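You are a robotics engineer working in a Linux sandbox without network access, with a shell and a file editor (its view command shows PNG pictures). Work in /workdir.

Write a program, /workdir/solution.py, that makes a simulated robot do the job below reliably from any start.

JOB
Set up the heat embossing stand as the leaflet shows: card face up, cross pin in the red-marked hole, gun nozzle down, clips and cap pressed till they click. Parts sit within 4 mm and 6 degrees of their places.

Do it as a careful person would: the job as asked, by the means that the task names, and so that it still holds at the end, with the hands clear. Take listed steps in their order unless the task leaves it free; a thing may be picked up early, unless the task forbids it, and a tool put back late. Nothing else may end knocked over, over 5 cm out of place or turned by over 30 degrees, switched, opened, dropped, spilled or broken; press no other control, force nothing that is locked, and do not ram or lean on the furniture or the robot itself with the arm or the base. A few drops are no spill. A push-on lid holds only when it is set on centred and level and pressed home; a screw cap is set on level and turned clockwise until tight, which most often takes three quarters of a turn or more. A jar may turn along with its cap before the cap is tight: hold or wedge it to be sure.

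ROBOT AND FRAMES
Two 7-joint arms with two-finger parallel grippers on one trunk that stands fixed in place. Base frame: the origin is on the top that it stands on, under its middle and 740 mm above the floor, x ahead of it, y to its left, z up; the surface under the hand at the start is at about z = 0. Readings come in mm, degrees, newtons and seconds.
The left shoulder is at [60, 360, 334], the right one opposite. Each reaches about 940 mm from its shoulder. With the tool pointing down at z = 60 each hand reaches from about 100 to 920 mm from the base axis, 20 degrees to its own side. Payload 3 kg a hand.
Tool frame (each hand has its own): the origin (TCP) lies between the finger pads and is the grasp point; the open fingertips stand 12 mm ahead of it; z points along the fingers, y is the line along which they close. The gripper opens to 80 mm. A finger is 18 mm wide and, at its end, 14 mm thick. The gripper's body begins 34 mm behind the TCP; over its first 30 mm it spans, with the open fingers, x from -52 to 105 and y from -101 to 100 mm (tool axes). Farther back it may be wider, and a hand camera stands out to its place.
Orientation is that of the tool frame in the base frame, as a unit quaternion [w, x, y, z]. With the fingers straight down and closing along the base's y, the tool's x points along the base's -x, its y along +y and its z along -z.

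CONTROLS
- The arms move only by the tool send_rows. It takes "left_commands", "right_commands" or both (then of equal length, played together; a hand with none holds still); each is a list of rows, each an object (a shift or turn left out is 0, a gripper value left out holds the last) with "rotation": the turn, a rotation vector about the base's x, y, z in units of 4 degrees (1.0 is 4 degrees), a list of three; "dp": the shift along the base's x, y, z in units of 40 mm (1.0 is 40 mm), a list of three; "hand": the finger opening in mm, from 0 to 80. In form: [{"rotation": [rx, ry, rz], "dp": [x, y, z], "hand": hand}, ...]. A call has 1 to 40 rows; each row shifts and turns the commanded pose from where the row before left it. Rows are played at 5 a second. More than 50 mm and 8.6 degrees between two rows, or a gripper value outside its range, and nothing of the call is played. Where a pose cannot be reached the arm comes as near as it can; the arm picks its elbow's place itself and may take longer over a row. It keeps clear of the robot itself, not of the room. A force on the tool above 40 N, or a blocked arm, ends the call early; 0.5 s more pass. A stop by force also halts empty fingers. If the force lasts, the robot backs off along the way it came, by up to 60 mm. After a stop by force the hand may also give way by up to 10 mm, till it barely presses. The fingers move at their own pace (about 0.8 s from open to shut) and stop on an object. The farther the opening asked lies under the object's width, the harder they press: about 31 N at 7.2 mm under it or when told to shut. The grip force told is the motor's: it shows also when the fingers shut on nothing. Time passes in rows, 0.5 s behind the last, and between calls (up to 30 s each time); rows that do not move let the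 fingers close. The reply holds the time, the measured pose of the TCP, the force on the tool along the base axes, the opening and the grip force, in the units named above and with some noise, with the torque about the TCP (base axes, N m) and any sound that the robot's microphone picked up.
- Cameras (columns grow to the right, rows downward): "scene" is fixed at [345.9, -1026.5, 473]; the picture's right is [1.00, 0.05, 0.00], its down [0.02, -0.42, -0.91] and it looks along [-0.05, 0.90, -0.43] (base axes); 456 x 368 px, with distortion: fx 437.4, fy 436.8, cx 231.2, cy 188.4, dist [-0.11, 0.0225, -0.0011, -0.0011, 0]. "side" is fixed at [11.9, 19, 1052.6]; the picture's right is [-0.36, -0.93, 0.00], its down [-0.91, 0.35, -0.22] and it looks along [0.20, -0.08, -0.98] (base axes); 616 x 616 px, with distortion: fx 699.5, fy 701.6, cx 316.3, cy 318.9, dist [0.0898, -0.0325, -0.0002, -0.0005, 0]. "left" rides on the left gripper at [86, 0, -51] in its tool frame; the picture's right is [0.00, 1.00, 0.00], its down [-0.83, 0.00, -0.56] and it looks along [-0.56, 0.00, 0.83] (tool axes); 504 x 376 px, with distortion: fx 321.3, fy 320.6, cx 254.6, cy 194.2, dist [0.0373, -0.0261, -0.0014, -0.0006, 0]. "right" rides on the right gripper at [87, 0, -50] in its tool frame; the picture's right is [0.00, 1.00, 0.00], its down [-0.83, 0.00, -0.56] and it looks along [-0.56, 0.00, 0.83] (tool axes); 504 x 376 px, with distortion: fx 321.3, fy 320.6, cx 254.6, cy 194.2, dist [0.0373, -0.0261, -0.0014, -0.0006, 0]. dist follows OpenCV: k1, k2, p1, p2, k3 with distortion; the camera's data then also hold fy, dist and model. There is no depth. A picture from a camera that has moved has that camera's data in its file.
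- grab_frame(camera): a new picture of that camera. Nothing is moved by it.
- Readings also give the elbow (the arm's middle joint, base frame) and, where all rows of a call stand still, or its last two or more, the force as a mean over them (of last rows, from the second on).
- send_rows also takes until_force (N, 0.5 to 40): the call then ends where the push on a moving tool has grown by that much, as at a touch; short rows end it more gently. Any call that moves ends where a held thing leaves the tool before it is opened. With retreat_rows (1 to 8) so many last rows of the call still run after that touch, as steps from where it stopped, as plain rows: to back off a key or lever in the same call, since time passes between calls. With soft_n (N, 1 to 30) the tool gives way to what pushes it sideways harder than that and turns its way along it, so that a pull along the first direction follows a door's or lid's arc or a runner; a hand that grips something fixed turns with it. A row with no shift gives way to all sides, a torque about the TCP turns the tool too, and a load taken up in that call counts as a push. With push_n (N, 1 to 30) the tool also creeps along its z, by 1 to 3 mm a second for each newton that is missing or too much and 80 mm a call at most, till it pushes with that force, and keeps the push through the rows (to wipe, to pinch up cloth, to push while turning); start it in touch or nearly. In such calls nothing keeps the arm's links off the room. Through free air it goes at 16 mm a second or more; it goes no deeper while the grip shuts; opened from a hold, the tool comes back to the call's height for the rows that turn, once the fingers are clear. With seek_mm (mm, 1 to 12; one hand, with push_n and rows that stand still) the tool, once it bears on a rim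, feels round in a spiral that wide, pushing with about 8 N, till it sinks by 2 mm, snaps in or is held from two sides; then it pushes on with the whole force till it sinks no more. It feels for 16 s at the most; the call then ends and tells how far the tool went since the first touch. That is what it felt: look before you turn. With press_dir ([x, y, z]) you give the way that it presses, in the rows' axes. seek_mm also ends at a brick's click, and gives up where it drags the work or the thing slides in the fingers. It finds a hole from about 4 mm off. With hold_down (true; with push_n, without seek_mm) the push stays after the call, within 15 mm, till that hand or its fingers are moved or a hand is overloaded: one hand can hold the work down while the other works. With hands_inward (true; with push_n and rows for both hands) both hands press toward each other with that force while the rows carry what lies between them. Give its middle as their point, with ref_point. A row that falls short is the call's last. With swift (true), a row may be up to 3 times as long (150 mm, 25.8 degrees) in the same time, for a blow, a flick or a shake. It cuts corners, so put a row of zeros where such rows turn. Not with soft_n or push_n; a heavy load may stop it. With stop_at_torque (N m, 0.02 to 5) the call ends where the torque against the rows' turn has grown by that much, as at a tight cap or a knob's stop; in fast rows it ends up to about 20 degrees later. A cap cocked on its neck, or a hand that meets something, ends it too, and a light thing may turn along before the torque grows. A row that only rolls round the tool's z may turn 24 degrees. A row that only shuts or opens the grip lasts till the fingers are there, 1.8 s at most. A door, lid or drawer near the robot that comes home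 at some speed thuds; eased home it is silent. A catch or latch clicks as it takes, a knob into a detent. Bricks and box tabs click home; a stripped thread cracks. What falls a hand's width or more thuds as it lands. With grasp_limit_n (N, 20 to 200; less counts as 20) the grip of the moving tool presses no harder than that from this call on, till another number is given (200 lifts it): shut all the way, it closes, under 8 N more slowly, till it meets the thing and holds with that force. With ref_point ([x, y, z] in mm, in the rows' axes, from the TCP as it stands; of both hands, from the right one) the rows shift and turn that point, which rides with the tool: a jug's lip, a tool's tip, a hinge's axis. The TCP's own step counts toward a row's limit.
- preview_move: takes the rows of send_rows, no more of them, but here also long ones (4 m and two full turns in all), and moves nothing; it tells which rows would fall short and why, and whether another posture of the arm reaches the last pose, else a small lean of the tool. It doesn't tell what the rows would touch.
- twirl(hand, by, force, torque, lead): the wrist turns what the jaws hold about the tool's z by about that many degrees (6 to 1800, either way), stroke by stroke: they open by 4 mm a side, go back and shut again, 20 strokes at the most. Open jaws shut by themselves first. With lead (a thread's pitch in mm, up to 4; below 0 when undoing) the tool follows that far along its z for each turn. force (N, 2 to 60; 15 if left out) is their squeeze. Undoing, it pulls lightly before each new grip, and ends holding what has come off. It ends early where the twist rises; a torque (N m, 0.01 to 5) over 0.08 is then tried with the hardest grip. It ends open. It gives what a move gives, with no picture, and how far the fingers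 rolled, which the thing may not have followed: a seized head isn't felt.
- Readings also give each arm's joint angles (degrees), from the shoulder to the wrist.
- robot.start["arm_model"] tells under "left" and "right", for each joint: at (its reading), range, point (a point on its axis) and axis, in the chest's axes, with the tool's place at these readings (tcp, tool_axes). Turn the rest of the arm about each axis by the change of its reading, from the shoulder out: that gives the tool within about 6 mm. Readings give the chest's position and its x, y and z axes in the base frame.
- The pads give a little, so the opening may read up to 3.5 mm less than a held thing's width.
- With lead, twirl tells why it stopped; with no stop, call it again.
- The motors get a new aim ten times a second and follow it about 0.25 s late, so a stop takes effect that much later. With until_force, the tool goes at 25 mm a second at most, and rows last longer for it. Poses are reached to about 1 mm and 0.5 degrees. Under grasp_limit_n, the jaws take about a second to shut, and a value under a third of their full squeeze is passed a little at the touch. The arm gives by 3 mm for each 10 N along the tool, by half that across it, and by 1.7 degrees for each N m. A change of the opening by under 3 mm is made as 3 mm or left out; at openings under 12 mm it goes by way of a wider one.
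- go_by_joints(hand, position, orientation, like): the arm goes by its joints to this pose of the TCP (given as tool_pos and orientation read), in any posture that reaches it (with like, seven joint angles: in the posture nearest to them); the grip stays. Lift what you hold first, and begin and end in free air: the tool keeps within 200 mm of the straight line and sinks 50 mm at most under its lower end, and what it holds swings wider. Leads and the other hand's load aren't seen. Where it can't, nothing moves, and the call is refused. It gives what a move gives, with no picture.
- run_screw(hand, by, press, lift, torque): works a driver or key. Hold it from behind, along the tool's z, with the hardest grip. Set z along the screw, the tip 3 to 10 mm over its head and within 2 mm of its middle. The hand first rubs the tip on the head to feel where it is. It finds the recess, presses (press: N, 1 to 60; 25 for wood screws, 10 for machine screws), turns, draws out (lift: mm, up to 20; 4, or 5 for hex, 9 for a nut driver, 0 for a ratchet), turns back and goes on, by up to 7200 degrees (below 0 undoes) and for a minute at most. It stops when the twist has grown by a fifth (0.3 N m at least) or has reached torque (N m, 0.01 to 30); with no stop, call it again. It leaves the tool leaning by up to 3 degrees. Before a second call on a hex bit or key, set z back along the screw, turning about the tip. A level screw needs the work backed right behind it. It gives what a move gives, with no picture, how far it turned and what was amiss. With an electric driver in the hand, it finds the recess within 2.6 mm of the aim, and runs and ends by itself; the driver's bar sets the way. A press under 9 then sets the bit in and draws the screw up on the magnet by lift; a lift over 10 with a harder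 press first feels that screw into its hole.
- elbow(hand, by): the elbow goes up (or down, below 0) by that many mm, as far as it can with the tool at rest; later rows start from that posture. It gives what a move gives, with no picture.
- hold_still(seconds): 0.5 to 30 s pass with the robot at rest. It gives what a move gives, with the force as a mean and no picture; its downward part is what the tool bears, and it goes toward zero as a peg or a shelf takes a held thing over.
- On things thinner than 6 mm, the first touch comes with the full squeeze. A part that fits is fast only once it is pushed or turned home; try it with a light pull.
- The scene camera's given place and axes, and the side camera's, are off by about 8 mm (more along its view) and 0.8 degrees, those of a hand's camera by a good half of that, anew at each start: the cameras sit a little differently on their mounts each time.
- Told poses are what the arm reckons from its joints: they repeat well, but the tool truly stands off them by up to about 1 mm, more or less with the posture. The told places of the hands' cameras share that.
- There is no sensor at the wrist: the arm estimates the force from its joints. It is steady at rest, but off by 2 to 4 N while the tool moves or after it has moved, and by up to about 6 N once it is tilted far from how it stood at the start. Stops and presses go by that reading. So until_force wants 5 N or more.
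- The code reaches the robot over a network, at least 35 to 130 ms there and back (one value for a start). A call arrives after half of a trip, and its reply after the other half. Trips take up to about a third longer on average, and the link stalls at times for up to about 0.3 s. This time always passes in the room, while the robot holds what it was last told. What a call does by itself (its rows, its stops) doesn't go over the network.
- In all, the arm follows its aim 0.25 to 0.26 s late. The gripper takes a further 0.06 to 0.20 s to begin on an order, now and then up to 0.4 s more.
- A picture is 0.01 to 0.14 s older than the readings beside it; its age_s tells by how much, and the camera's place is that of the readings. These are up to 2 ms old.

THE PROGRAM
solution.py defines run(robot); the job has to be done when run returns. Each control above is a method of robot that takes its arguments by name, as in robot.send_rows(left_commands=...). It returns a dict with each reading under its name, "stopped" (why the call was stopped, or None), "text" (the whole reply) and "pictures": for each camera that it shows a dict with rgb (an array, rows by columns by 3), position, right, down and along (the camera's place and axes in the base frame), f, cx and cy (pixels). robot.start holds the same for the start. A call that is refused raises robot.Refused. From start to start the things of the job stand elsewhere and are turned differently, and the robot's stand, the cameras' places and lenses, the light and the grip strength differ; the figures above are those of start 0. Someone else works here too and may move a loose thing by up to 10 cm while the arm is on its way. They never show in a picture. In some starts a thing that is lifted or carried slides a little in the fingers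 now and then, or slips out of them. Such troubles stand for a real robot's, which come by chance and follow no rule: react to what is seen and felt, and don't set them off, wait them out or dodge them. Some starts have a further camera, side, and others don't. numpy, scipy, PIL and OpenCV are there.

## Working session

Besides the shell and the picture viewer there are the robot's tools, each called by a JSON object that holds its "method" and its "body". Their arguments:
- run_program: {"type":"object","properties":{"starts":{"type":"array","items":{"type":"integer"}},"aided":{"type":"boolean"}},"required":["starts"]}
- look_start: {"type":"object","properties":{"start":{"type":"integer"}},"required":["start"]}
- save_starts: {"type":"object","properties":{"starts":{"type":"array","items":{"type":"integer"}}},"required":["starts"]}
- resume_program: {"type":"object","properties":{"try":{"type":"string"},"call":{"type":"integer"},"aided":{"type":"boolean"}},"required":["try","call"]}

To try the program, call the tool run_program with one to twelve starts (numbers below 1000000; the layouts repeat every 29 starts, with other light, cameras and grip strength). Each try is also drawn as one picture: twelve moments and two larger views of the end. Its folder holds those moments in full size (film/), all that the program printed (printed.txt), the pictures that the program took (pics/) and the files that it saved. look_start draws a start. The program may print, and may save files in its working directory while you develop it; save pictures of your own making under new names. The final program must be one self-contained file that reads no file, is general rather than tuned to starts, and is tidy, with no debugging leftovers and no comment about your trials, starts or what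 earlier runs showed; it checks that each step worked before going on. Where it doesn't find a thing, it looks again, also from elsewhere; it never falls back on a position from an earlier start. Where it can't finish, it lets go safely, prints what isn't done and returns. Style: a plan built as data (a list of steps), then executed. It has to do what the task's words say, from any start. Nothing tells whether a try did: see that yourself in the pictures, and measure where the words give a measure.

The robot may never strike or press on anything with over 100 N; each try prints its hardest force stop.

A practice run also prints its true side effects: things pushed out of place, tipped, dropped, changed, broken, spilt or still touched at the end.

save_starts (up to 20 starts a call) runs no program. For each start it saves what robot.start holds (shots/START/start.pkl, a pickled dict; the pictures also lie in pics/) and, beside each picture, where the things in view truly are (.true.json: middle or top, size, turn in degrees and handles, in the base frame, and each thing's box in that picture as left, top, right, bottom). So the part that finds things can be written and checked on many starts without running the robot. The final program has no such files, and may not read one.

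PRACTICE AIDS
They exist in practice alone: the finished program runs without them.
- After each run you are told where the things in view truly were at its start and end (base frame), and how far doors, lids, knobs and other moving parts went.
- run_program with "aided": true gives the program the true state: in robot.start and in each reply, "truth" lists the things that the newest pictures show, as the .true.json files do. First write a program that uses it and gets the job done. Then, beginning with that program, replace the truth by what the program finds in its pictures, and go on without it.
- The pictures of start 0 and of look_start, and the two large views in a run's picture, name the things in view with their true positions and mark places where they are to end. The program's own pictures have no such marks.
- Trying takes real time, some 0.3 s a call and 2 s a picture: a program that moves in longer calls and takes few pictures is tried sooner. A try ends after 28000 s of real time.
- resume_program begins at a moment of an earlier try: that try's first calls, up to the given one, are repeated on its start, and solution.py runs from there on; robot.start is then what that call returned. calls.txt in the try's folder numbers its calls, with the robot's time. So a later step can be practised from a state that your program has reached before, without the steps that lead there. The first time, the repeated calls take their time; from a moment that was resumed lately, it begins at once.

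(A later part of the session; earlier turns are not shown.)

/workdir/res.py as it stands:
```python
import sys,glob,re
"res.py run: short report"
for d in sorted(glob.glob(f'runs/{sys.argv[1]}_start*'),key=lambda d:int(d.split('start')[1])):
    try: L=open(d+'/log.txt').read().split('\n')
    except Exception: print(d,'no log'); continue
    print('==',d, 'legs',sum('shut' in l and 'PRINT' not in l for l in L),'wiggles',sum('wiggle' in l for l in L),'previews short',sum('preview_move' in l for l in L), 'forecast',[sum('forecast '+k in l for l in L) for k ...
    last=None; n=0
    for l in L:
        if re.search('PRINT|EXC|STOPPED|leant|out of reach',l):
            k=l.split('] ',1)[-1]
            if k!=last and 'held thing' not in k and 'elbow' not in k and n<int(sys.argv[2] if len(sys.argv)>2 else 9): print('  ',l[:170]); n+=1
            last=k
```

{"method": "run_program", "body": {"starts": [136,140,142,143,145,146,147,148,149,150,151,152], "aided": true}}

```text
start 136: the program ran to its end; ended at 643 s after 472 calls; force stops 0; side effects: none; picture: runs/052_start136/film.png
truly, at the start (base frame, mm): gold powder pot middle [247.0, 1.0, 28.0], turned -119.0 degrees; copper powder pot middle [151.0, -23.0, 23.0], turned 22.0 degrees; silver powder pot middle [188.0, -87.0, 28.0], turned -44.0 degrees; white tile middle [472.0, 291.0, 13.0], turned -125.0 degrees; powdered card middle [330.0, 255.0, 20.0], turned -90.0 degrees; square column middle [440.0, 135.0, 88.0], turned -90.0 degrees; cross pin middle [355.0, -238.0, 18.0], turned 152.0 degrees; holder arm middle [322.0, 145.0, 25.0], turned -90.0 degrees; cordless heat gun middle [446.0, -310.0, 32.0], turned -180.0 degrees; red clip middle [215.0, 262.0, 18.0], turned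 -57.0 degrees; red clip middle [117.0, 164.0, 9.0], turned 180.0 degrees; column cap middle [102.0, 79.0, 8.0], turned 9.0 degrees; heat stand leaflet middle [615.0, -50.0, 133.0], turned -90.0 degrees; stand base middle [380.0, -50.0, 31.0], turned -90.0 degrees; purple project board middle [335.0, -50.0, 16.0], turned -90.0 degrees; napkin middle [381.0, 511.0, 27.0], its own corners [[279.0, 617.0, 45.0], [317.0, 480.0, 0.0], [472.0, 415.0, 8.0], [531.0, 496.0, 15.0]], 23% lying open
truly, at the end (base frame, mm): gold powder pot middle [330.0, -136.0, 42.0], turned -148.0 degrees; copper powder pot middle [380.0, -137.0, 42.0], turned 103.0 degrees; silver powder pot middle [431.0, -136.0, 42.0], turned 36.0 degrees; white tile middle [352.0, -15.0, 27.0], turned -90.0 degrees; powdered card middle [352.0, -15.0, 33.0], turned -90.0 degrees; square column middle [426.0, -15.0, 102.0], turned -90.0 degrees; cross pin middle [426.0, -21.0, 110.0], turned -179.0 degrees; holder arm middle [382.0, -14.0, 126.0], turned -90.0 degrees; cordless heat gun middle [347.0, -15.0, 175.0], turned -62.0 degrees; red clip middle [352.0, -68.0, 44.0], turned -40.0 degrees; red clip middle [352.0, 38.0, 44.0], turned 180.0 degrees; column cap middle [424.0, -15.0, 181.0], turned -101.0 degrees
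Trying again, as the card has left the fingers.
Trying again, as the gold pot has left the fingers.
The stand is set up.

start 140: the program ran to its end; ended at 778 s after 537 calls; force stops 0; side effects: none; picture: runs/052_start140/film.png
truly, at the start (base frame, mm): gold powder pot middle [244.0, -89.0, 28.0], turned 36.0 degrees; copper powder pot middle [245.0, -199.0, 28.0], turned -155.0 degrees; silver powder pot middle [146.0, -78.0, 19.0], turned -100.0 degrees; white tile middle [407.0, 223.0, 13.0], turned 105.0 degrees; powdered card middle [330.0, 205.0, 20.0], turned -90.0 degrees; square column middle [440.0, 85.0, 88.0], turned -90.0 degrees; cross pin middle [356.0, -288.0, 18.0], turned 152.0 degrees; holder arm middle [322.0, 95.0, 25.0], turned -90.0 degrees; cordless heat gun middle [446.0, -360.0, 32.0], turned -180.0 degrees; red clip middle [117.0, 205.0, 9.0], turned -67.0 degrees; red clip middle [164.0, 280.0, 16.0], turned 170.0 degrees; column cap middle [160.0, 74.0, 13.0], turned -92.0 degrees; heat stand leaflet middle [620.0, -122.0, 133.0], turned -90.0 degrees; stand base middle [380.0, -100.0, 31.0], turned -90.0 degrees; teal ribbon reel middle [670.0, -600.0, 10.0], turned 90.0 degrees; napkin middle [381.0, 461.0, 27.0], its own corners [[279.0, 567.0, 45.0], [317.0, 430.0, 0.0], [472.0, 366.0, 8.0], [531.0, 447.0, 15.0]], 23% lying open
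truly, at the end (base frame, mm): gold powder pot middle [330.0, -185.0, 42.0], turned 35.0 degrees; copper powder pot middle [381.0, -186.0, 42.0], turned -166.0 degrees; silver powder pot middle [430.0, -186.0, 42.0], turned -140.0 degrees; white tile middle [353.0, -64.0, 27.0], turned 90.0 degrees; powdered card middle [352.0, -64.0, 33.0], turned -90.0 degrees; square column middle [426.0, -64.0, 102.0], turned -90.0 degrees; cross pin middle [426.0, -70.0, 110.0], turned -177.0 degrees; holder arm middle [382.0, -64.0, 126.0], turned -90.0 degrees; cordless heat gun middle [347.0, -64.0, 175.0], turned -82.0 degrees; red clip middle [352.0, -117.0, 44.0], turned -29.0 degrees; red clip middle [352.0, -11.0, 44.0], turned 139.0 degrees; column cap middle [424.0, -64.0, 181.0], turned 178.0 degrees
Trying again, as the tile has left the fingers.
The stand is set up.

start 142: the program ran to its end; ended at 618 s after 454 calls; force stops 0; side effects: none; picture: runs/052_start142/film.png
truly, at the start (base frame, mm): gold powder pot middle [224.0, 7.0, 28.0], turned 11.0 degrees; copper powder pot middle [200.0, -49.0, 28.0], turned 64.0 degrees; silver powder pot middle [126.0, -117.0, 17.0], turned -107.0 degrees; white tile middle [416.0, 331.0, 13.0], turned 118.0 degrees; powdered card middle [330.0, 255.0, 20.0], turned -90.0 degrees; square column middle [440.0, 135.0, 88.0], turned -90.0 degrees; cross pin middle [356.0, -238.0, 18.0], turned 152.0 degrees; holder arm middle [358.0, 171.0, 25.0], turned -92.0 degrees; cordless heat gun middle [446.0, -310.0, 32.0], turned -180.0 degrees; red clip middle [230.0, 270.0, 18.0], turned -90.0 degrees; red clip middle [115.0, 173.0, 9.0], turned -65.0 degrees; column cap middle [205.0,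 141.0, 17.0], turned 35.0 degrees; heat stand leaflet middle [625.0, -102.0, 133.0], turned -91.0 degrees; napkin middle [380.0, 511.0, 27.0], its own corners [[279.0, 617.0, 45.0], [317.0, 480.0, 0.0], [472.0, 416.0, 8.0], [531.0, 497.0, 15.0]], 23% lying open; patterned paper pad middle [615.0, 590.0, 5.0], turned -83.0 degrees; stand base middle [380.0, -50.0, 31.0], turned -90.0 degrees
truly, at the end (base frame, mm): gold powder pot middle [330.0, -136.0, 42.0], turned -30.0 degrees; copper powder pot middle [380.0, -136.0, 42.0], turned 34.0 degrees; silver powder pot middle [430.0, -135.0, 42.0], turned -121.0 degrees; white tile middle [353.0, -14.0, 27.0], turned 90.0 degrees; powdered card middle [352.0, -15.0, 33.0], turned -90.0 degrees; square column middle [426.0, -15.0, 102.0], turned -90.0 degrees; cross pin middle [425.0, -20.0, 110.0], turned -180.0 degrees; holder arm middle [382.0, -14.0, 126.0], turned -90.0 degrees; cordless heat gun middle [347.0, -14.0, 175.0], turned -72.0 degrees; red clip middle [352.0, -68.0, 44.0], turned -50.0 degrees; red clip middle [352.0, 38.0, 44.0], turned -94.0 degrees; column cap middle [424.0, -15.0, 181.0], turned 5.0 degrees
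The stand is set up.

start 143: the program ran to its end; ended at 554 s after 422 calls; force stops 0; side effects: none; picture: runs/052_start143/film.png
truly, at the start (base frame, mm): gold powder pot middle [246.0, 12.0, 28.0], turned -157.0 degrees; copper powder pot middle [147.0, -153.0, 19.0], turned -54.0 degrees; silver powder pot middle [224.0, -153.0, 28.0], turned -4.0 degrees; white tile middle [321.0, 318.0, 13.0], turned 180.0 degrees; powdered card middle [330.0, 255.0, 20.0], turned -90.0 degrees; square column middle [440.0, 135.0, 88.0], turned -90.0 degrees; cross pin middle [356.0, -238.0, 18.0], turned 152.0 degrees; holder arm middle [321.0, 145.0, 25.0], turned -90.0 degrees; cordless heat gun middle [446.0, -310.0, 32.0], turned -180.0 degrees; red clip middle [176.0, 257.0, 18.0], turned 123.0 degrees; red clip middle [261.0, 234.0, 18.0], turned 34.0 degrees; column cap middle [112.0, 121.0, 8.0], turned 170.0 degrees; heat stand leaflet middle [615.0, -62.0, 133.0], turned -90.0 degrees; stand base middle [380.0, -50.0, 31.0], turned -90.0 degrees; purple project board middle [335.0, -50.0, 16.0], turned -90.0 degrees; napkin middle [380.0, 511.0, 27.0], its own corners [[279.0, 617.0, 45.0], [317.0, 480.0, 0.0], [472.0, 416.0, 8.0], [531.0, 497.0, 15.0]], 23% lying open
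truly, at the end (base frame, mm): gold powder pot middle [330.0, -137.0, 42.0], turned 162.0 degrees; copper powder pot middle [381.0, -136.0, 42.0], turned -54.0 degrees; silver powder pot middle [430.0, -136.0, 42.0], turned -13.0 degrees; white tile middle [353.0, -14.0, 27.0], turned 90.0 degrees; powdered card middle [353.0, -15.0, 33.0], turned -90.0 degrees; square column middle [426.0, -15.0, 102.0], turned -90.0 degrees; cross pin middle [426.0, -18.0, 110.0], turned -1.0 degrees; holder arm middle [382.0, -14.0, 126.0], turned -90.0 degrees; cordless heat gun middle [347.0, -14.0, 175.0], turned -61.0 degrees; red clip middle [352.0, -68.0, 44.0], turned 133.0 degrees; red clip middle [352.0, 38.0, 44.0], turned 15.0 degrees; column cap middle [423.0, -15.0, 181.0], turned 149.0 degrees
The stand is set up.

start 145: the program ran to its end; ended at 667 s after 460 calls; force stops 0; side effects: none; picture: runs/052_start145/film.png
truly, at the start (base frame, mm): gold powder pot middle [228.0, -95.0, 28.0], turned -109.0 degrees; copper powder pot middle [193.0, -287.0, 28.0], turned -112.0 degrees; silver powder pot middle [133.0, -129.0, 17.0], turned -92.0 degrees; white tile middle [473.0, 73.0, 13.0], turned 103.0 degrees; powdered card middle [330.0, 105.0, 20.0], turned -90.0 degrees; square column middle [440.0, -15.0, 88.0], turned -90.0 degrees; cross pin middle [355.0, -388.0, 18.0], turned 152.0 degrees; holder arm middle [322.0, -5.0, 25.0], turned -90.0 degrees; cordless heat gun middle [446.0, -460.0, 32.0], turned -180.0 degrees; red clip middle [203.0, 128.0, 18.0], turned 111.0 degrees; red clip middle [183.0, 196.0, 16.0], turned 162.0 degrees; column cap middle [203.0, -10.0, 17.0], turned 178.0 degrees; heat stand leaflet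 middle [623.0, -226.0, 133.0], turned -89.0 degrees; stand base middle [380.0, -200.0, 31.0], turned -90.0 degrees; purple project board middle [335.0, -200.0, 16.0], turned -90.0 degrees; napkin middle [381.0, 361.0, 27.0], its own corners [[279.0, 467.0, 45.0], [317.0, 330.0, 0.0], [472.0, 265.0, 8.0], [531.0, 346.0, 15.0]], 23% lying open
truly, at the end (base frame, mm): gold powder pot middle [331.0, -286.0, 42.0], turned -109.0 degrees; copper powder pot middle [381.0, -286.0, 42.0], turned -103.0 degrees; silver powder pot middle [430.0, -286.0, 42.0], turned -41.0 degrees; white tile middle [352.0, -165.0, 27.0], turned 90.0 degrees; powdered card middle [353.0, -164.0, 33.0], turned -90.0 degrees; square column middle [426.0, -165.0, 102.0], turned -90.0 degrees; cross pin middle [426.0, -170.0, 110.0], turned 180.0 degrees; holder arm middle [382.0, -165.0, 126.0], turned -90.0 degrees; cordless heat gun middle [347.0, -165.0, 175.0], turned -91.0 degrees; red clip middle [352.0, -218.0, 44.0], turned -39.0 degrees; red clip middle [352.0, -112.0, 44.0], turned -142.0 degrees; column cap middle [423.0, -165.0, 181.0], turned 148.0 degrees; heat stand leaflet middle [623.0, -226.0, 133.0], turned -89.0 degrees
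The stand is set up.

start 146: the program ran to its end; ended at 673 s after 472 calls; force stops 0; side effects: none; picture: runs/052_start146/film.png
truly, at the start (base frame, mm): gold powder pot middle [225.0, -139.0, 28.0], turned -62.0 degrees; copper powder pot middle [235.0, -192.0, 28.0], turned -88.0 degrees; silver powder pot middle [164.0, -110.0, 19.0], turned 80.0 degrees; white tile middle [549.0, 155.0, 13.0], turned 175.0 degrees; powdered card middle [380.0, 205.0, 20.0], turned -90.0 degrees; square column middle [490.0, 85.0, 88.0], turned -90.0 degrees; cross pin middle [405.0, -288.0, 18.0], turned 152.0 degrees; holder arm middle [372.0, 95.0, 25.0], turned -90.0 degrees; cordless heat gun middle [496.0, -360.0, 32.0], turned -180.0 degrees; red clip middle [184.0, 184.0, 9.0], turned 178.0 degrees; red clip middle [306.0, 264.0, 18.0], turned 46.0 degrees; column cap middle [251.0, 53.0, 17.0], turned 21.0 degrees; heat stand leaflet middle [676.0, -145.0, 133.0], turned -89.0 degrees; stand base middle [430.0, -100.0, 31.0], turned -90.0 degrees; purple project board middle [385.0, -100.0, 16.0], turned -90.0 degrees; teal ribbon reel middle [720.0, -600.0, 10.0], turned 90.0 degrees
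truly, at the end (base frame, mm): gold powder pot middle [380.0, -187.0, 42.0], turned -41.0 degrees; copper powder pot middle [430.0, -186.0, 42.0], turned -98.0 degrees; silver powder pot middle [480.0, -186.0, 42.0], turned 70.0 degrees; white tile middle [402.0, -65.0, 27.0], turned 90.0 degrees; powdered card middle [403.0, -63.0, 33.0], turned -90.0 degrees; square column middle [476.0, -64.0, 102.0], turned -90.0 degrees; cross pin middle [476.0, -70.0, 110.0], turned -176.0 degrees; holder arm middle [432.0, -63.0, 126.0], turned -90.0 degrees; cordless heat gun middle [397.0, -63.0, 175.0], turned -82.0 degrees; red clip middle [402.0, -12.0, 44.0], turned 148.0 degrees; red clip middle [402.0, -118.0, 44.0], turned 17.0 degrees; column cap middle [474.0, -63.0, 181.0], turned -9.0 degrees
The pin has left its place.
The stand is set up.

start 147: the program ran to its end; ended at 554 s after 420 calls; force stops 0; side effects: none; picture: runs/052_start147/film.png
truly, at the start (base frame, mm): gold powder pot middle [302.0, -46.0, 28.0], turned -70.0 degrees; copper powder pot middle [181.0, -44.0, 19.0], turned -38.0 degrees; silver powder pot middle [235.0, -126.0, 28.0], turned 143.0 degrees; white tile middle [513.0, 240.0, 13.0], turned 54.0 degrees; powdered card middle [380.0, 205.0, 20.0], turned -90.0 degrees; square column middle [490.0, 85.0, 88.0], turned -90.0 degrees; cross pin middle [405.0, -288.0, 18.0], turned 152.0 degrees; holder arm middle [372.0, 95.0, 25.0], turned -90.0 degrees; cordless heat gun middle [496.0, -360.0, 32.0], turned -180.0 degrees; red clip middle [208.0, 236.0, 14.0], turned 13.0 degrees; red clip middle [293.0, 189.0, 18.0], turned -14.0 degrees; column cap middle [211.0, 15.0, 13.0], turned 1.0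 degrees; heat stand leaflet middle [685.0, -142.0, 133.0], turned -90.0 degrees; napkin middle [431.0, 461.0, 27.0], its own corners [[329.0, 567.0, 45.0], [367.0, 430.0, 0.0], [522.0, 365.0, 8.0], [581.0, 446.0, 15.0]], 23% lying open; stand base middle [430.0, -100.0, 31.0], turned -90.0 degrees; purple project board middle [385.0, -100.0, 16.0], turned -90.0 degrees
truly, at the end (base frame, mm): gold powder pot middle [381.0, -187.0, 42.0], turned -71.0 degrees; copper powder pot middle [431.0, -186.0, 42.0], turned -88.0 degrees; silver powder pot middle [480.0, -186.0, 42.0], turned 132.0 degrees; white tile middle [403.0, -64.0, 27.0], turned 90.0 degrees; powdered card middle [402.0, -64.0, 33.0], turned -90.0 degrees; square column middle [476.0, -65.0, 102.0], turned -90.0 degrees; cross pin middle [476.0, -69.0, 110.0], turned -1.0 degrees; holder arm middle [432.0, -65.0, 126.0], turned -90.0 degrees; cordless heat gun middle [397.0, -65.0, 175.0], turned -72.0 degrees; red clip middle [402.0, -12.0, 44.0], turned -19.0 degrees; red clip middle [402.0, -118.0, 44.0], turned -64.0 degrees; column cap middle [474.0, -65.0, 181.0], turned -120.0 degrees
The stand is set up.

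start 148: the program ran to its end; ended at 593 s after 451 calls; force stops 0; side effects: none; picture: runs/052_start148/film.png
truly, at the start (base frame, mm): gold powder pot middle [234.0, -180.0, 28.0], turned 124.0 degrees; copper powder pot middle [305.0, -176.0, 28.0], turned 116.0 degrees; silver powder pot middle [242.0, -76.0, 28.0], turned 89.0 degrees; white tile middle [453.0, 302.0, 11.0], turned -90.0 degrees; powdered card middle [380.0, 205.0, 20.0], turned -90.0 degrees; square column middle [490.0, 85.0, 88.0], turned -90.0 degrees; cross pin middle [405.0, -288.0, 18.0], turned 152.0 degrees; holder arm middle [372.0, 95.0, 25.0], turned -90.0 degrees; cordless heat gun middle [496.0, -360.0, 32.0], turned -180.0 degrees; red clip middle [244.0, 237.0, 18.0], turned 16.0 degrees; red clip middle [178.0, 119.0, 9.0], turned 7.0 degrees; column cap middle [221.0, 12.0, 17.0], turned -70.0 degrees; heat stand leaflet middle [682.0, -119.0, 133.0], turned -91.0 degrees; stand base middle [430.0, -100.0, 31.0], turned -90.0 degrees; purple project board middle [385.0, -100.0, 16.0], turned -90.0 degrees; napkin middle [431.0, 461.0, 27.0], its own corners [[329.0, 567.0, 45.0], [367.0, 430.0, 0.0], [522.0, 365.0, 8.0], [581.0, 446.0, 15.0]], 23% lying open
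truly, at the end (base frame, mm): gold powder pot middle [380.0, -187.0, 42.0], turned 145.0 degrees; copper powder pot middle [431.0, -187.0, 42.0], turned 96.0 degrees; silver powder pot middle [480.0, -186.0, 42.0], turned 69.0 degrees; white tile middle [403.0, -65.0, 27.0], turned -90.0 degrees; powdered card middle [402.0, -65.0, 33.0], turned -90.0 degrees; square column middle [476.0, -65.0, 102.0], turned -90.0 degrees; cross pin middle [476.0, -71.0, 110.0], turned -1.0 degrees; holder arm middle [432.0, -65.0, 126.0], turned -90.0 degrees; cordless heat gun middle [397.0, -65.0, 175.0], turned -71.0 degrees; red clip middle [402.0, -118.0, 44.0], turned -25.0 degrees; red clip middle [402.0, -12.0, 44.0], turned -23.0 degrees; column cap middle [474.0, -65.0, 181.0], turned -120.0 degrees
Trying again, as the column has left the fingers.
The stand is set up.

start 149: the program ran to its end; ended at 671 s after 479 calls; force stops 0; side effects: none; picture: runs/052_start149/film.png
truly, at the start (base frame, mm): gold powder pot middle [175.0, -68.0, 17.0], turned -108.0 degrees; copper powder pot middle [202.0, 36.0, 19.0], turned -154.0 degrees; silver powder pot middle [272.0, -97.0, 28.0], turned 105.0 degrees; white tile middle [472.0, 333.0, 13.0], turned -97.0 degrees; powdered card middle [380.0, 255.0, 20.0], turned -90.0 degrees; square column middle [490.0, 135.0, 88.0], turned -90.0 degrees; cross pin middle [405.0, -238.0, 18.0], turned 152.0 degrees; holder arm middle [372.0, 145.0, 25.0], turned -90.0 degrees; cordless heat gun middle [496.0, -310.0, 32.0], turned -180.0 degrees; red clip middle [239.0, 286.0, 18.0], turned 10.0 degrees; red clip middle [292.0, 385.0, 9.0], turned -134.0 degrees; column cap middle [238.0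, 153.0, 17.0], turned -109.0 degrees; heat stand leaflet middle [674.0, -55.0, 133.0], turned -90.0 degrees; napkin middle [431.0, 511.0, 27.0], its own corners [[329.0, 617.0, 45.0], [367.0, 480.0, 0.0], [522.0, 415.0, 8.0], [581.0, 496.0, 15.0]], 23% lying open; stand base middle [430.0, -50.0, 31.0], turned -90.0 degrees; purple project board middle [385.0, -50.0, 16.0], turned -90.0 degrees
truly, at the end (base frame, mm): gold powder pot middle [380.0, -135.0, 42.0], turned 139.0 degrees; copper powder pot middle [431.0, -136.0, 42.0], turned 166.0 degrees; silver powder pot middle [480.0, -136.0, 42.0], turned 84.0 degrees; white tile middle [403.0, -15.0, 27.0], turned -90.0 degrees; powdered card middle [403.0, -15.0, 33.0], turned -90.0 degrees; square column middle [476.0, -15.0, 102.0], turned -90.0 degrees; cross pin middle [476.0, -18.0, 110.0], turned -179.0 degrees; holder arm middle [432.0, -15.0, 126.0], turned -90.0 degrees; cordless heat gun middle [397.0, -14.0, 175.0], turned -51.0 degrees; red clip middle [402.0, 38.0, 44.0], turned -22.0 degrees; red clip middle [402.0, -68.0, 44.0], turned -103.0 degrees; column cap middle [474.0, -15.0, 181.0], turned -163.0 degrees
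Trying again, as the cap is not where it was.
The stand is set up.

start 150: the program ran to its end; ended at 636 s after 473 calls; force stops 0; side effects: none; picture: runs/052_start150/film.png
truly, at the start (base frame, mm): gold powder pot middle [132.0, -139.0, 17.0], turned 108.0 degrees; copper powder pot middle [145.0, 4.0, 19.0], turned -100.0 degrees; silver powder pot middle [211.0, 30.0, 28.0], turned 63.0 degrees; white tile middle [494.0, 300.0, 13.0], turned 67.0 degrees; powdered card middle [330.0, 255.0, 20.0], turned -90.0 degrees; square column middle [440.0, 135.0, 88.0], turned -90.0 degrees; cross pin middle [355.0, -238.0, 18.0], turned 152.0 degrees; holder arm middle [322.0, 145.0, 25.0], turned -90.0 degrees; cordless heat gun middle [446.0, -310.0, 32.0], turned -180.0 degrees; red clip middle [164.0, 255.0, 16.0], turned -25.0 degrees; red clip middle [239.0, 346.0, 16.0], turned -139.0 degrees; column cap middle [89.0, 135.0, 8.0], turned 145.0 degrees; heat stand leaflet middle [621.0, -129.0, 133.0], turned -92.0 degrees; patterned paper pad middle [615.0, 590.0, 5.0], turned -83.0 degrees; napkin middle [381.0, 511.0, 27.0], its own corners [[279.0, 617.0, 45.0], [317.0, 480.0, 0.0], [472.0, 415.0, 8.0], [531.0, 496.0, 15.0]], 23% lying open; stand base middle [380.0, -50.0, 31.0], turned -90.0 degrees
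truly, at the end (base frame, mm): gold powder pot middle [330.0, -136.0, 42.0], turned 1.0 degrees; copper powder pot middle [381.0, -136.0, 42.0], turned -101.0 degrees; silver powder pot middle [430.0, -136.0, 42.0], turned 23.0 degrees; white tile middle [353.0, -14.0, 27.0], turned 90.0 degrees; powdered card middle [353.0, -16.0, 33.0], turned -90.0 degrees; square column middle [426.0, -15.0, 102.0], turned -90.0 degrees; cross pin middle [426.0, -19.0, 110.0], turned -1.0 degrees; holder arm middle [382.0, -15.0, 126.0], turned -90.0 degrees; cordless heat gun middle [347.0, -15.0, 175.0], turned 48.0 degrees; red clip middle [352.0, 38.0, 44.0], turned -152.0 degrees; red clip middle [352.0, -68.0, 44.0], turned -103.0 degrees; column cap middle [424.0, -15.0, 181.0], turned 124.0 degrees
The stand is set up.

start 151: the program ran to its end; ended at 692 s after 511 calls; force stops 0; side effects: none; picture: runs/052_start151/film.png
truly, at the start (base frame, mm): gold powder pot middle [183.0, -25.0, 17.0], turned -88.0 degrees; copper powder pot middle [305.0, -9.0, 28.0], turned 4.0 degrees; silver powder pot middle [237.0, -109.0, 28.0], turned -34.0 degrees; white tile middle [545.0, 177.0, 13.0], turned 83.0 degrees; powdered card middle [380.0, 205.0, 20.0], turned -90.0 degrees; square column middle [490.0, 85.0, 88.0], turned -90.0 degrees; cross pin middle [405.0, -288.0, 18.0], turned 152.0 degrees; holder arm middle [372.0, 95.0, 25.0], turned -90.0 degrees; cordless heat gun middle [496.0, -360.0, 32.0], turned -180.0 degrees; red clip middle [175.0, 185.0, 9.0], turned 174.0 degrees; red clip middle [167.0, 269.0, 9.0], turned -29.0 degrees; column cap middle [136.0, 56.0, 8.0], turned 49.0 degrees; heat stand leaflet middle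 [676.0, -143.0, 133.0], turned -92.0 degrees; stand base middle [430.0, -100.0, 31.0], turned -90.0 degrees; purple project board middle [385.0, -100.0, 16.0], turned -90.0 degrees; napkin middle [431.0, 461.0, 27.0], its own corners [[329.0, 567.0, 45.0], [367.0, 430.0, 0.0], [522.0, 365.0, 8.0], [581.0, 446.0, 15.0]], 23% lying open
truly, at the end (base frame, mm): gold powder pot middle [381.0, -186.0, 42.0], turned -112.0 degrees; copper powder pot middle [431.0, -186.0, 42.0], turned -26.0 degrees; silver powder pot middle [480.0, -186.0, 42.0], turned -54.0 degrees; white tile middle [402.0, -65.0, 27.0], turned 90.0 degrees; powdered card middle [402.0, -65.0, 33.0], turned -90.0 degrees; square column middle [476.0, -65.0, 102.0], turned -90.0 degrees; cross pin middle [476.0, -71.0, 110.0], turned -178.0 degrees; holder arm middle [432.0, -65.0, 126.0], turned -90.0 degrees; cordless heat gun middle [397.0, -65.0, 175.0], turned -82.0 degrees; red clip middle [402.0, -12.0, 44.0], turned 151.0 degrees; red clip middle [402.0, -118.0, 44.0], turned 0.0 degrees; column cap middle [474.0, -65.0, 181.0], turned 69.0 degrees
Trying again, as the card has left the fingers.
Trying again, as the second clip has left the fingers.
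The stand is set up.

start 152: the program ran to its end; ended at 628 s after 447 calls; force stops 0; side effects: none; picture: runs/052_start152/film.png
truly, at the start (base frame, mm): gold powder pot middle [280.0, -94.0, 28.0], turned -147.0 degrees; copper powder pot middle [197.0, -83.0, 19.0], turned -136.0 degrees; silver powder pot middle [245.0, -240.0, 28.0], turned 90.0 degrees; white tile middle [504.0, 207.0, 13.0], turned -20.0 degrees; powdered card middle [380.0, 155.0, 20.0], turned -90.0 degrees; square column middle [490.0, 35.0, 88.0], turned -90.0 degrees; cross pin middle [406.0, -338.0, 18.0], turned 152.0 degrees; holder arm middle [372.0, 45.0, 25.0], turned -90.0 degrees; cordless heat gun middle [496.0, -410.0, 32.0], turned -180.0 degrees; red clip middle [163.0, 141.0, 9.0], turned -28.0 degrees; red clip middle [237.0, 217.0, 18.0], turned 135.0 degrees; column cap middle [209.0, 31.0, 13.0], turned 145.0 degrees; stand base middle [430.0, -150.0, 31.0], turned -90.0 degrees; heat stand leaflet middle [674.0, -102.0, 133.0], turned -87.0 degrees; purple project board middle [385.0, -150.0, 16.0], turned -90.0 degrees; napkin middle [431.0, 411.0, 27.0], its own corners [[329.0, 517.0, 45.0], [367.0, 380.0, 0.0], [522.0, 316.0, 8.0], [581.0, 397.0, 15.0]], 23% lying open
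truly, at the end (base frame, mm): gold powder pot middle [381.0, -236.0, 42.0], turned -145.0 degrees; copper powder pot middle [431.0, -236.0, 42.0], turned -145.0 degrees; silver powder pot middle [480.0, -236.0, 42.0], turned 170.0 degrees; white tile middle [402.0, -115.0, 27.0], turned -90.0 degrees; powdered card middle [404.0, -115.0, 33.0], turned -90.0 degrees; square column middle [476.0, -115.0, 102.0], turned -90.0 degrees; cross pin middle [476.0, -119.0, 110.0], turned 1.0 degrees; holder arm middle [432.0, -115.0, 126.0], turned -90.0 degrees; cordless heat gun middle [397.0, -115.0, 175.0], turned -92.0 degrees; red clip middle [402.0, -62.0, 44.0], turned -59.0 degrees; red clip middle [402.0, -168.0, 44.0], turned 124.0 degrees; column cap middle [474.0, -115.0, 181.0], turned 58.0 degrees
The stand is set up.
```

```bash
cd /workdir; python3 res.py 052 | head -80; grep -n "pin" runs/052_start146/log.txt | tail -30; tail -60 runs/052_start146/log.txt
```

```text
== runs/052_start136 legs 14 wiggles 1 previews short 0 forecast [0, 0, 0] stage 2 [472 642] cpu 118 MB 260 elbow [392. 390. -474.]
   [103 153] PRINT Trying again, as the card has left the fingers.
   [202 279] PRINT Trying again, as the gold pot has left the fingers.
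   [470 631] PRINT The stand is set up.
== runs/052_start140 legs 15 wiggles 4 previews short 0 forecast [0, 0, 0] stage 6 [537 778] cpu 191 MB 259 elbow [388. 418. -446.]
   [72 111] PRINT Trying again, as the tile has left the fingers.
   [535 767] PRINT The stand is set up.
== runs/052_start142 legs 14 wiggles 4 previews short 0 forecast [0, 0, 0] stage 5 [454 618] cpu 166 MB 260 elbow [373. 390. -477.]
   [452 606] PRINT The stand is set up.
== runs/052_start143 legs 13 wiggles 0 previews short 0 forecast [0, 0, 0] stage 2 [422 554] cpu 109 MB 260 elbow [371. 421. -445.]
   [420 543] PRINT The stand is set up.
== runs/052_start145 legs 14 wiggles 2 previews short 0 forecast [0, 0, 2] stage 6 [460 666] cpu 134 MB 260 elbow [390. 404. -429.]
   [458 656] PRINT The stand is set up.
== runs/052_start146 legs 14 wiggles 6 previews short 0 forecast [0, 0, 0] stage 2 [472 672] cpu 127 MB 260 elbow [378. 384. -416.]
   [436 614] PRINT The pin has left its place.
   [470 665] PRINT The stand is set up.
== runs/052_start147 legs 13 wiggles 0 previews short 0 forecast [0, 0, 0] stage 2 [420 554] cpu 126 MB 259 elbow [374. 368. -410.]
   [418 546] PRINT The stand is set up.
== runs/052_start148 legs 14 wiggles 2 previews short 0 forecast [0, 0, 0] stage 2 [451 593] cpu 149 MB 259 elbow [392. 375. -420.]
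   [258 337] PRINT Trying again, as the column has left the fingers.
   [449 585] PRINT The stand is set up.
== runs/052_start149 legs 14 wiggles 2 previews short 0 forecast [6, 0, 1] stage 4 [479 671] cpu 128 MB 260 elbow [374. 377. -408.]
   [384 539] PRINT Trying again, as the cap is not where it was.
   [477 665] PRINT The stand is set up.
== runs/052_start150 legs 14 wiggles 3 previews short 15 forecast [30, 0, 0] stage 4 [473 636] cpu 128 MB 259 elbow [392. 374. -383.]
   [471 629] PRINT The stand is set up.
== runs/052_start151 legs 16 wiggles 2 previews short 2 forecast [0, 0, 1] stage 4 [511 692] cpu 125 MB 260 elbow [398. 387. -422.]
   [96 138] PRINT Trying again, as the card has left the fingers.
   [195 273] PRINT Trying again, as the second clip has left the fingers.
   [509 684] PRINT The stand is set up.
== runs/052_start152 legs 13 wiggles 3 previews short 0 forecast [0, 0, 0] stage 3 [447 628] cpu 134 MB 260 elbow [393. 406. -398.]
   [445 618] PRINT The stand is set up.
6:[54 58] find pin e[1.7 1. -0. ] lean 90.0/91
106:[269 369] leg pin left [406. -307. 27.] tilt 5 cam 90 -> [497. 186. 27.] tilt 5 cam 90 STAGE 2.0s
107:[277 382] refine pin e[2. 1.3 -0. ] lean 90.0/91 0.54 13
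108:[277 382] leg pin left [406. -307. 27.] tilt 5 cam 90 -> [497. 186. 27.] tilt 5 cam 90 STAGE 2.2s
110:[287 398] load pin e[0.5 1.6 -0.3] lean 91.4/92 0.58
114:[294 407] confirm ok pin e[0.9 1. -0.7] lean 91.1/91 0.74
115:[294 407] leg pin left [497. 182. 25.] tilt 27 cam 90 -> [476. -93. 118.] tilt 30 cam 97 0.5s
116:[300 412] refine pin e[1. 1.8 -0. ] lean 90.0/91 0.78 2
117:[300 412] leg pin left [497. 183. 25.] tilt 26 cam 90 -> [477. -93. 117.] tilt 30 cam 97 0.5s
119:[311 425] load pin e[1.4 2. -0.2] lean 89.6/91 0.72
123:[316 437] load pin e[1.5 1.4 -0.9] lean 89.9/91 0.56
125:[320 442] confirm ok pin e[1.3 1.7 -0.9] lean 90.3/93 0.67
175:[428 602] confirm ok pin e[-0.6 1.1 -0.6] lean 89.7/90 0.62
177:[436 614] confirm ok pin e[-0. 0.3 -0.3] lean 90.7/90 0.66
178:[436 614] PRINT The pin has left its place.
185:[436 614] leg pin right [477. -97. 113.] tilt 46 cam 72 -> [476. -94. 114.] tilt 40 cam 91 0.7s
186:[442 624] refine pin e[0.4 0.1 -0.6] lean 90.0/90 0.73 3
187:[442 624] leg pin right [478. -97. 113.] tilt 45 cam 72 -> [476. -94. 114.] tilt 40 cam 91 0.7s
191:[454 640] confirm ok pin e[0.4 0.1 -0.5] lean 89.7/90 0.65
199:[470 665] confirm ok pin e[0. 1.1 0.4] lean 89.4/90 0.71
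[370 523] load cap e[-0.5 -1.3 -0.2] lean 0.1/0 0.77
[370 523] track base e[-0.3 -0.1 -0.6] lean 0.0/0 yaw -0.1/-90 0.44 | holder e[-0.5 -0.2 -0.2] lean 3.1/3 yaw -0.0/-90 0.81 | column e[0.2 -0.1 -0.3] lean 1.8/2 yaw 0.1/-90 0.78 |
[372 526] settle [0. 0.4 -0. ] [12. 4. 24. 136. -5. 40. -41.] [423. 2. 40. -43.]
[373 529] feel touch [-0.1 -0.3 3.4] F [-0.1, -0.6, 2.2] gap 26.8
[373 529] short 1.4
[378 534] send_rows heard = snap -0.1 16.9
[383 539] track base e[-0.3 0.1 -0.4] lean 0.0/0 yaw -0.3/-90 0.51 | holder e[-0.4 -0.3 -0.3] lean 3.4/3 yaw -0.0/-90 0.78 | column e[0.2 -0.2 -0.1] lean 1.8/2 yaw -0.3/-90 0.64 |
[383 539] confirm ok cap e[-0.1 -0.4 -0.6] lean 2.0/2 0.81
[383 539] leg gun right [497. -369. 32.] tilt 5 cam -90 -> [395. -65. 184.] tilt 86 cam -128 0.9s
[389 545] refine gun e[-0.9 -1. -0. ] lean 90.0/90 0.66 1
[389 545] leg gun right [495. -371. 32.] tilt 5 cam -90 -> [395. -65. 184.] tilt 86 cam -128 1.0s
[396 554] shut 46.0 [-11. 21. 9. 147. 10. 13. -102.] [362. 8. 14. -98.]
[399 560] elbow right [263. -203. 536.] -> [201. -172. 561.] [47. 32. 17. 107. -48. 122. -18.] tool moved 0.9
[401 561] load gun e[-0.3 0.1 -1.5] lean 3.7/4 0.61
[401 561] track base e[-0.3 0.1 -0.4] lean 0.0/0 yaw -0.3/-90 0.00 | holder e[-0.4 -0.3 -0.3] lean 3.4/3 yaw -0.0/-90 0.00 | column e[0.2 -0.2 -0.1] lean 1.8/2 yaw -0.3/-90 0.00 |
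[406 567] settle [0.1 -0.3 0.2] [48. 32. 17. 107. -48. 123. -18.] [560. 41. 120. -14.]
[407 574] feel touch [0. 1.2 1.1] F [-0.2, -4.0, -0.1] gap 45.9
[407 574] short 0.1
[412 580] track base e[-0.4 0.6 -0.7] lean 0.0/0 yaw -0.3/-90 0.48 | holder e[-0.9 0.6 0.2] lean 2.6/4 yaw -0.2/-90 0.65 | column e[-0.2 0.3 -0.4] lean 1.8/2 yaw -0.3/-90 0.54 |
[412 580] confirm ok gun e[-0. -0.2 -1.9] lean 3.3/4 0.83
[412 580] inspect
[428 602] track base e[-0.4 1.9 -0.6] lean 0.0/0 yaw 0.0/-90 0.52 | holder e[-1.2 1.2 -0.3] lean 2.8/4 yaw 0.9/-90 0.59 | column e[-0.6 1.9 -0.3] lean 1.8/2 yaw -0.1/-90 0.45 |
[428 602] confirm ok gun e[-0.5 -0.5 -1.6] lean 2.9/4 0.74
[428 602] confirm ok holder e[-0.3 1.3 -1. ] lean 3.5/4 yaw 0.8/-90 0.62
[428 602] confirm ok card e[-0.3 0.4 0.7] lean 0.9/0 yaw -0.5/-90 0.78
[428 602] confirm ok tile e[-0.2 0.9 -0.5] lean 0.6/0 yaw 179.5/90 0.74
[428 602] confirm ok column e[-0.7 2.8 -0.3] lean 1.5/2 yaw -0.5/-90 0.52
[428 602] confirm ok pin e[-0.6 1.1 -0.6] lean 89.7/90 0.62
[436 614] track base e[0.5 1.2 -0.3] lean 0.0/0 yaw 0.3/-90 0.54 | holder e[-0.9 0.3 -0.4] lean 3.4/4 yaw 0.7/-90 0.66 | column e[-0. 1.4 -0.1] lean 1.8/2 yaw -0.1/-90 0.76 |
[436 614] confirm ok pin e[-0. 0.3 -0.3] lean 90.7/90 0.66
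[436 614] PRINT The pin has left its place.
[436 614] confirm ok first clip e[-0.3 0.7 1.1] lean 0.3/0 0.66
[436 614] confirm ok second clip e[1.2 1.8 -1.1] lean 0.5/0 0.70
[436 614] confirm ok gold pot e[0.1 1.1 1.4] lean 0.3/0 0.70
[436 614] confirm ok copper pot e[0.4 1.6 1. ] lean 0.5/0 0.64
[436 614] confirm ok silver pot e[0. 0.9 1.2] lean 0.3/0 0.66
[436 614] confirm ok cap e[-1.4 0.3 -0.1] lean 2.7/2 0.61
[436 614] leg pin right [477. -97. 113.] tilt 46 cam 72 -> [476. -94. 114.] tilt 40 cam 91 0.7s
[442 624] refine pin e[0.4 0.1 -0.6] lean 90.0/90 0.73 3
[442 624] leg pin right [478. -97. 113.] tilt 45 cam 72 -> [476. -94. 114.] tilt 40 cam 91 0.7s
[449 634] shut 16.4 [18. 19. 2. 132. 60. 53. 71.] [425. 52. 52. 85.]
[450 635] short 1.4
[454 640] track base e[0.4 -0.3 -0.7] lean 0.0/0 yaw 0.2/-90 0.63 | holder e[-0.2 -1.5 -0. ] lean 3.0/4 yaw -0.8/-90 0.46 | column e[0.8 -1.2 -0.4] lean 1.2/2 yaw 0.4/-90 0.53 |
[454 640] confirm ok pin e[0.4 0.1 -0.5] lean 89.7/90 0.65
[454 640] inspect
[470 665] track base e[1.1 1.6 -0.1] lean 0.0/0 yaw -0.2/-90 0.53 | holder e[0.3 0.6 -0.6] lean 4.1/4 yaw -0.5/-90 0.58 | column e[1.6 0.4 0.2] lean 1.2/2 yaw -0.0/-90 0.42 |
[470 665] confirm ok gun e[-0.4 -0.4 -1.2] lean 3.1/4 0.74
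[470 665] confirm ok holder e[0. 1. -1.] lean 4.1/4 yaw 0.3/-90 0.64
[470 665] confirm ok card e[-0.1 0.3 1.2] lean 0.8/0 yaw 0.0/-90 0.82
[470 665] confirm ok tile e[2. 0.8 0.4] lean 0.9/0 yaw 179.5/90 0.67
[470 665] confirm ok column e[-1.2 1.5 0.7] lean 3.8/2 yaw -2.0/-90 0.59
[470 665] confirm ok pin e[0. 1.1 0.4] lean 89.4/90 0.71
[470 665] confirm ok first clip e[-0.4 1. 1.8] lean 0.4/0 0.74
[470 665] confirm ok second clip e[1.3 1.7 -1.5] lean 0.6/0 0.81
[470 665] confirm ok gold pot e[0. 1.2 1.8] lean 0.3/0 0.74
[470 665] confirm ok copper pot e[0.3 1.7 1.2] lean 0.7/0 0.71
[470 665] confirm ok silver pot e[-0.1 1. 1.6] lean 0.5/0 0.70
[470 665] confirm ok cap e[-1.2 0.7 0. ] lean 2.2/2 0.61
[470 665] PRINT The stand is set up.
[472 672] cpu 127 MB 260 elbow [378. 384. -416.]
```

```bash
cd /workdir && cat src/../dbg.py | head -120; for r in 043 044 045 046 047 048 049 050 051 052; do grep -h "left the fingers\|slid too far\|not where it was\|been moved\|turned in\|held up\|aside\|Stopping\|left its place\|touched something\|do not fit\|does not fit" runs/${r}_*/printed.txt 2>/dev/null | sed 's/^\[[0-9 ]*\] //; s/PRINT //' ; done | sort | uniq -c | sort -rn
```

```text
# ======== DEBUG
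PROFILE = False
DROPS = 0
import time as _time, traceback as _tb
np.set_printoptions(precision=1, suppress=True, linewidth=200)
_T = {'truth': [], 't': 0, 'n': 0, 'seen': set()}
_NAMES = {'tile': 'white tile', 'card': 'powdered card', 'column': 'square column', 'pin': 'cross pin', 'holder': 'holder arm', 'cap': 'column cap',
          'gun': 'heat gun', 'first clip': 'red clip', 'second clip': 'red clip', 'base': 'stand base'}
def _err(part):
    if part.lost: return 'lost'
    key = _NAMES.get(part.name, part.name.replace(' pot', ' powder pot'))
    c = [t for t in _T['truth'] if key in t['name']]
    if not c: return f'at{part.body.middle} lean {angle(part.body.pose[:3,2],Z):.1f}'
    t = min(c, key=lambda t: distance(part.body.middle, t['centre']))
    return f"e{part.body.middle - t['centre']} lean {angle(part.body.pose[:3,2],-Z if part.name=='pin' else Z):.1f}/{t['tilt']}" + (f" yaw {np.degrees(np.arctan2(part.body.pose[1,0],part.body.pose[0,0])):.1f}/{t['yaw']:.0f}" if len(getattr(part.kind,'spins',()))<3 else '')
def _log(*a): open('log.txt', 'a').write(' '.join(f"[{_T['n']} {_T['t']:.0f}] {' '.join(map(str, a))}".split()).replace('[ ', '[') + '\n')
_print = print
def print(*a): _log('PRINT', *a); _print(*a)
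class _Robot:
    def __init__(s, r): s.r = r; s.start = r.start; s.Refused = r.Refused; _T['truth'] = r.start.get('truth', [])
    def __getattr__(s, k):
        def call(**kw):
            _T['n'] += 1
            rep = getattr(s.r, k)(**kw)
            if k == 'grab_frame': new = rep.get('truth', []); _T['truth'] = new + [t for t in _T['truth'] if not any(n['name'] == t['name'] for n in new)]
            _T['t'] = rep.get('t', _T['t']); old = _T.get('rep'); _T['rep'] = rep if 'left_elbow' in rep else old
            if 'left_elbow' in rep: _T['elbow'] = np.maximum(_T.get('elbow', -999), [rep['left_elbow'][1], -rep['right_elbow'][1], -min(rep['left_elbow'][2], rep['right_elbow'][2])])
            if 'left_elbow' in rep and k != 'preview_move' and rep['left_elbow'][1] > 432: _log('    WIDE', k, np.round(rep['left_elbow']), np.round(rep['left_tool_pos']), np.round(rep['left_joint angles']))
            if k == 'go_by_joints': h = kw['hand']; _log('    joints', h, np.round(old[h + '_joint angles']), '->', np.round(rep[h + '_joint angles']), round(rep['t'] - old['t'], 1), 's', np.round(rep[h + '_tool_pos']))
            if k == 'elbow': h = kw['hand']; _log('    elbow', h, np.round(old[h + '_elbow']), '->', np.round(rep[h + '_elbow']), np.round(rep[h + '_joint angles']), 'tool moved', round(distance(np.array(old[h + '_tool_pos']), rep[h + '_tool_pos']), 1))
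            for key in rep:
                if key not in s.start and key not in ('truth',):
                    if 'hand out of reach' in key and k == 'elbow' or key.startswith(('stops so far', 'hardest press', 'taken', 'stopped in')) or 'allow a turn' in key or 'mean force' in key: continue
                    if 'force on the tool' not in key and (k != 'preview_move' or 'short' in key): _log('   ', k, key, '=', str(rep[key])[:150], *([rep['left_contact_force'][2], rep['right_contact_force'][2]] if key == 'heard' else []))
            if rep.get('stopped') and 'as much as was asked' not in rep['stopped']: _log('    STOPPED', rep['stopped'][:160])
            return rep
        return call
def _wrap(owner, name, after):
    f = owner[name] if isinstance(owner, dict) else getattr(owner, name)
    def g(*a, **k):
        t0 = _time.process_time(); r = f(*a, **k); _T['cpu'] = _time.process_time() - t0; after(r, *a, **k); return r
    owner.__setitem__(name, g) if isinstance(owner, dict) else setattr(owner, name, g)
def _tool(p): return f"{p[:3,3].round()} tilt {angle(p[:3,2],-Z):.0f} cam {np.degrees(np.arctan2(p[1,0],p[0,0])):.0f}"
def _leg(r, scene, part, place, *a):
    r and _log('leg', part.name, r.arm.name, _tool(r.taking), '->', _tool(r.leaving), 'STAGE' if r.place is not place else '', f"{_T['cpu']:.1f}s")
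_wrap(globals(), 'best_leg', _leg)
_wrap(Scene, 'refine', lambda r, s, p, v: _log('  refine', '' if r else 'NO', p.name, _err(p), f"{agreement(p.body,[v],s.others(p)):.2f}", len(p.views)))
_wrap(Scene, 'track', lambda r, s, v: _log('  track', *[f"{p.name} {_err(p)} {agreement(p.body,v,s.others(p)):.2f} |" for p in (s.base, *[q for q in s.parts.values() if q.place and q.kind.play])]))
_wrap(Scene, 'confirm', lambda r, s, p, v: _log('  confirm', 'ok' if r else 'NO', p.name, _err(p), f"{agreement(p.body,v,s.others(p)):.2f}"))
_wrap(Scene, 'measure_load', lambda r, s, arm, v: _log('  load', arm.load.name, _err(arm.load), f"{agreement(arm.load.body,[v],s.others(arm.load)):.2f}"))
_REC = []; _VIEWS = []
def _rec(tag, s, p, v):
    _REC.append(dict(tag=tag, n=_T['n'], name=p.name, view=v.index, mount=v.mount.pose, tool=v.tool, gap=v.gap,
                     poses={q.name: q.body.pose for q in (s.base, *s.parts.values()) if not q.lost}, truth=_T['truth']))
def _look(v, arm): v.index = len(_VIEWS); _VIEWS.append(dict(tool=v.tool, gap=v.gap, mount=v.mount))
_wrap(Arm, 'look', _look)
_wrap(Scene, 'refine', lambda r, s, p, v: _rec('refine', s, p, v))
_wrap(Scene, 'track', lambda r, s, v: v and _rec('track', s, s.base, v[-1]))
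_wrap(Scene, 'confirm', lambda r, s, p, v: v and _rec('confirm', s, p, v[-1]))
_wrap(Scene, 'measure_load', lambda r, s, arm, v: _rec('load', s, arm.load, v))
_wrap(Scene, "note", lambda r, s, p, *a: _log('  find', p.name, _err(p)))
def _feel(r, arm, pose, *a, **k):
    rep = _T['rep']; r and _log('  feel', 'touch' if r else 'free', arm.pose[:3,3] - pose[:3,3], 'F', rep[arm.name + '_contact_force'], 'gap', arm.gap)
_wrap(Arm, 'feel', _feel)
def _fore(r, link, joints, poses):
    _T['track'] = r
    if r is None: _log('    forecast none', len(poses), np.round(joints), _tool(poses[-1]))
_wrap(Linkage, 'forearm', _fore)
def _reach(r, arm, poses, obstacles):
    t = _T['track']
    if t is not None:
        spare = np.min([b.gap(t.reshape(-1, 3)) for b in obstacles], 0).reshape(len(t), -1) - FOREARM
        if spare.min() < 0: _log('    forecast tight', r, spare.min(0), t[spare.min(1).argmin(), spare.min(0).argmin()], _tool(poses[-1]))
        _T['forecast'] = t[-1, 0]
_wrap(Arm, 'reaches', _reach)
_raise = Arm.raise_elbow
def _raising(arm):
    if distance(_T['forecast'], arm.elbow) > 25: _log('    forecast off', _T['forecast'], arm.elbow)
    _raise(arm)
Arm.raise_elbow = _raising
_wrap(globals(), 'feel_home', lambda r, *a: _log(f'  short {r:.1f}'))
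_wrap(Arm, 'wiggle', lambda r, arm, *a: _log('  wiggle', arm.pose[:3,3], _T['rep'][arm.name + '_contact_force']))
_wrap(Arm, 'shut', lambda r, arm, *a: _log('  shut', arm.gap, np.round(_T['rep'][arm.name + '_joint angles']), np.round(posture(arm.side, arm.pose)) - [0,0,0,45]))
_wrap(Arm, 'settle', lambda r, arm, pose, *a: _log('  settle', arm.pose[:3,3] - pose[:3,3], np.round(_T['rep'][arm.name + '_joint angles']), np.round(posture(arm.side, arm.pose)) - [0,0,0,45]))
_make_plan = make_plan
def make_plan(scene, views):
    import pickle
    plan = _make_plan(scene, views)
    return [s for s in plan if not ONLY or any(k in s.part.name for k in ONLY)]
_run = run
def run(robot):
    import cProfile, resource; pr = cProfile.Profile(_time.process_time) if PROFILE else None
    try: pr.runcall(_run, _Robot(robot)) if pr else _run(_Robot(robot))
    except Exception as e: _log('EXC', repr(e) if isinstance(e, Trouble) else _tb.format_exc()[-700:])
    import pickle; pickle.dump(dict(rec=_REC, views=[{**v, 'mount': v['mount'].pose} for v in _VIEWS]), open('rec.pkl', 'wb'))
    pr and pr.dump_stats('prof.out')
    _log('cpu', round(_time.process_time()), 'MB', resource.getrusage(0).ru_maxrss // 1000, 'elbow', _T['elbow'].round())
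_inspect = inspect
def inspect(scene): _log('inspect'); _inspect(scene)
_follow = Arm.follow
def _dropping(arm, poses, opening=None):
    import inspect as _i
    if 'drops' not in _T:
        rng = _T['rng'] = np.random.default_rng(int(abs(arm.robot.start['left_tool_pos'][1]) * 10) + DROPS)
        pool = DROP_POOL or list(KINDS); _T['drops'] = list(rng.choice(pool, min(DROPS, len(pool)), replace=False)); DROPS and _log('PRINT drops', *_T['drops'])
    key = arm.load and arm.load.name.replace('first ', '').replace('second ', '')
    if key in _T['drops'] and len(poses) > 3 and 'travel' in [f.function for f in _i.stack()[:4]]:
        _T['drops'].remove(key); k = _T['rng'].integers(1, len(poses) + 1); _follow(arm, poses[:k]); part = arm.load
        _log('PRINT forced drop', key, (arm.pose @ part.in_hand)[:3, 3].round())
        arm.load = None; arm.send([{'hand': arm.gap + 6}, {}, {}, {}]); arm.load = part; arm.shut()
        return _follow(arm, poses[k:] or poses[-1:])
    _follow(arm, poses, opening)
Arm.follow = _dropping
DROP_POOL = ["cap", "holder", "gun", "column"]
      6 Trying again, as the card has left the fingers.
      5 Trying again, as the gold pot is not where it was.
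      5 Trying again, as the copper pot has left the fingers.
      3 Trying again, as the gold pot has left the fingers.
      3 Trying again, as the copper pot is not where it was.
      3 Trying again, as the column has left the fingers.
      2 Trying again, as the tile has left the fingers.
      2 Trying again, as the silver pot has left the fingers.
      2 Trying again, as the hand touched something on its way to the cap.
      2 Trying again, as the card is not where it was.
      2 Trying again, as the cap is not where it was.
      2 The pin has left its place.
      1 Trying again, as the tile is not where it was.
      1 Trying again, as the silver pot is not where it was.
      1 Trying again, as the silver pot is held up 3 mm short of its place.
      1 Trying again, as the second clip has left the fingers.
      1 Trying again, as the pin is not where it was.
      1 Trying again, as the holder has slid too far in the fingers.
      1 Trying again, as the holder has left the fingers.
      1 Trying again, as the first clip is not where it was.
      1 Trying again, as the fingers shut to 0 mm, which does not fit the silver pot.
      1 Trying again, as the fingers shut to 0 mm, which does not fit the card.
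      1 Trying again, as the copper pot has slid too far in the fingers.
      1 Trying again, as the cap has slid too far in the fingers.
      1 Stopping, as the tile could not be brought to its place.
      1 Stopping, as the pin could not be brought to its place.
      1 Stopping, as the gun could not be brought to its place.
      1 Stopping, as the copper pot could not be brought to its place.
      1 Stopping, as the card could not be brought to its place.
      1 Moving the silver pot aside to get at the pin.
```

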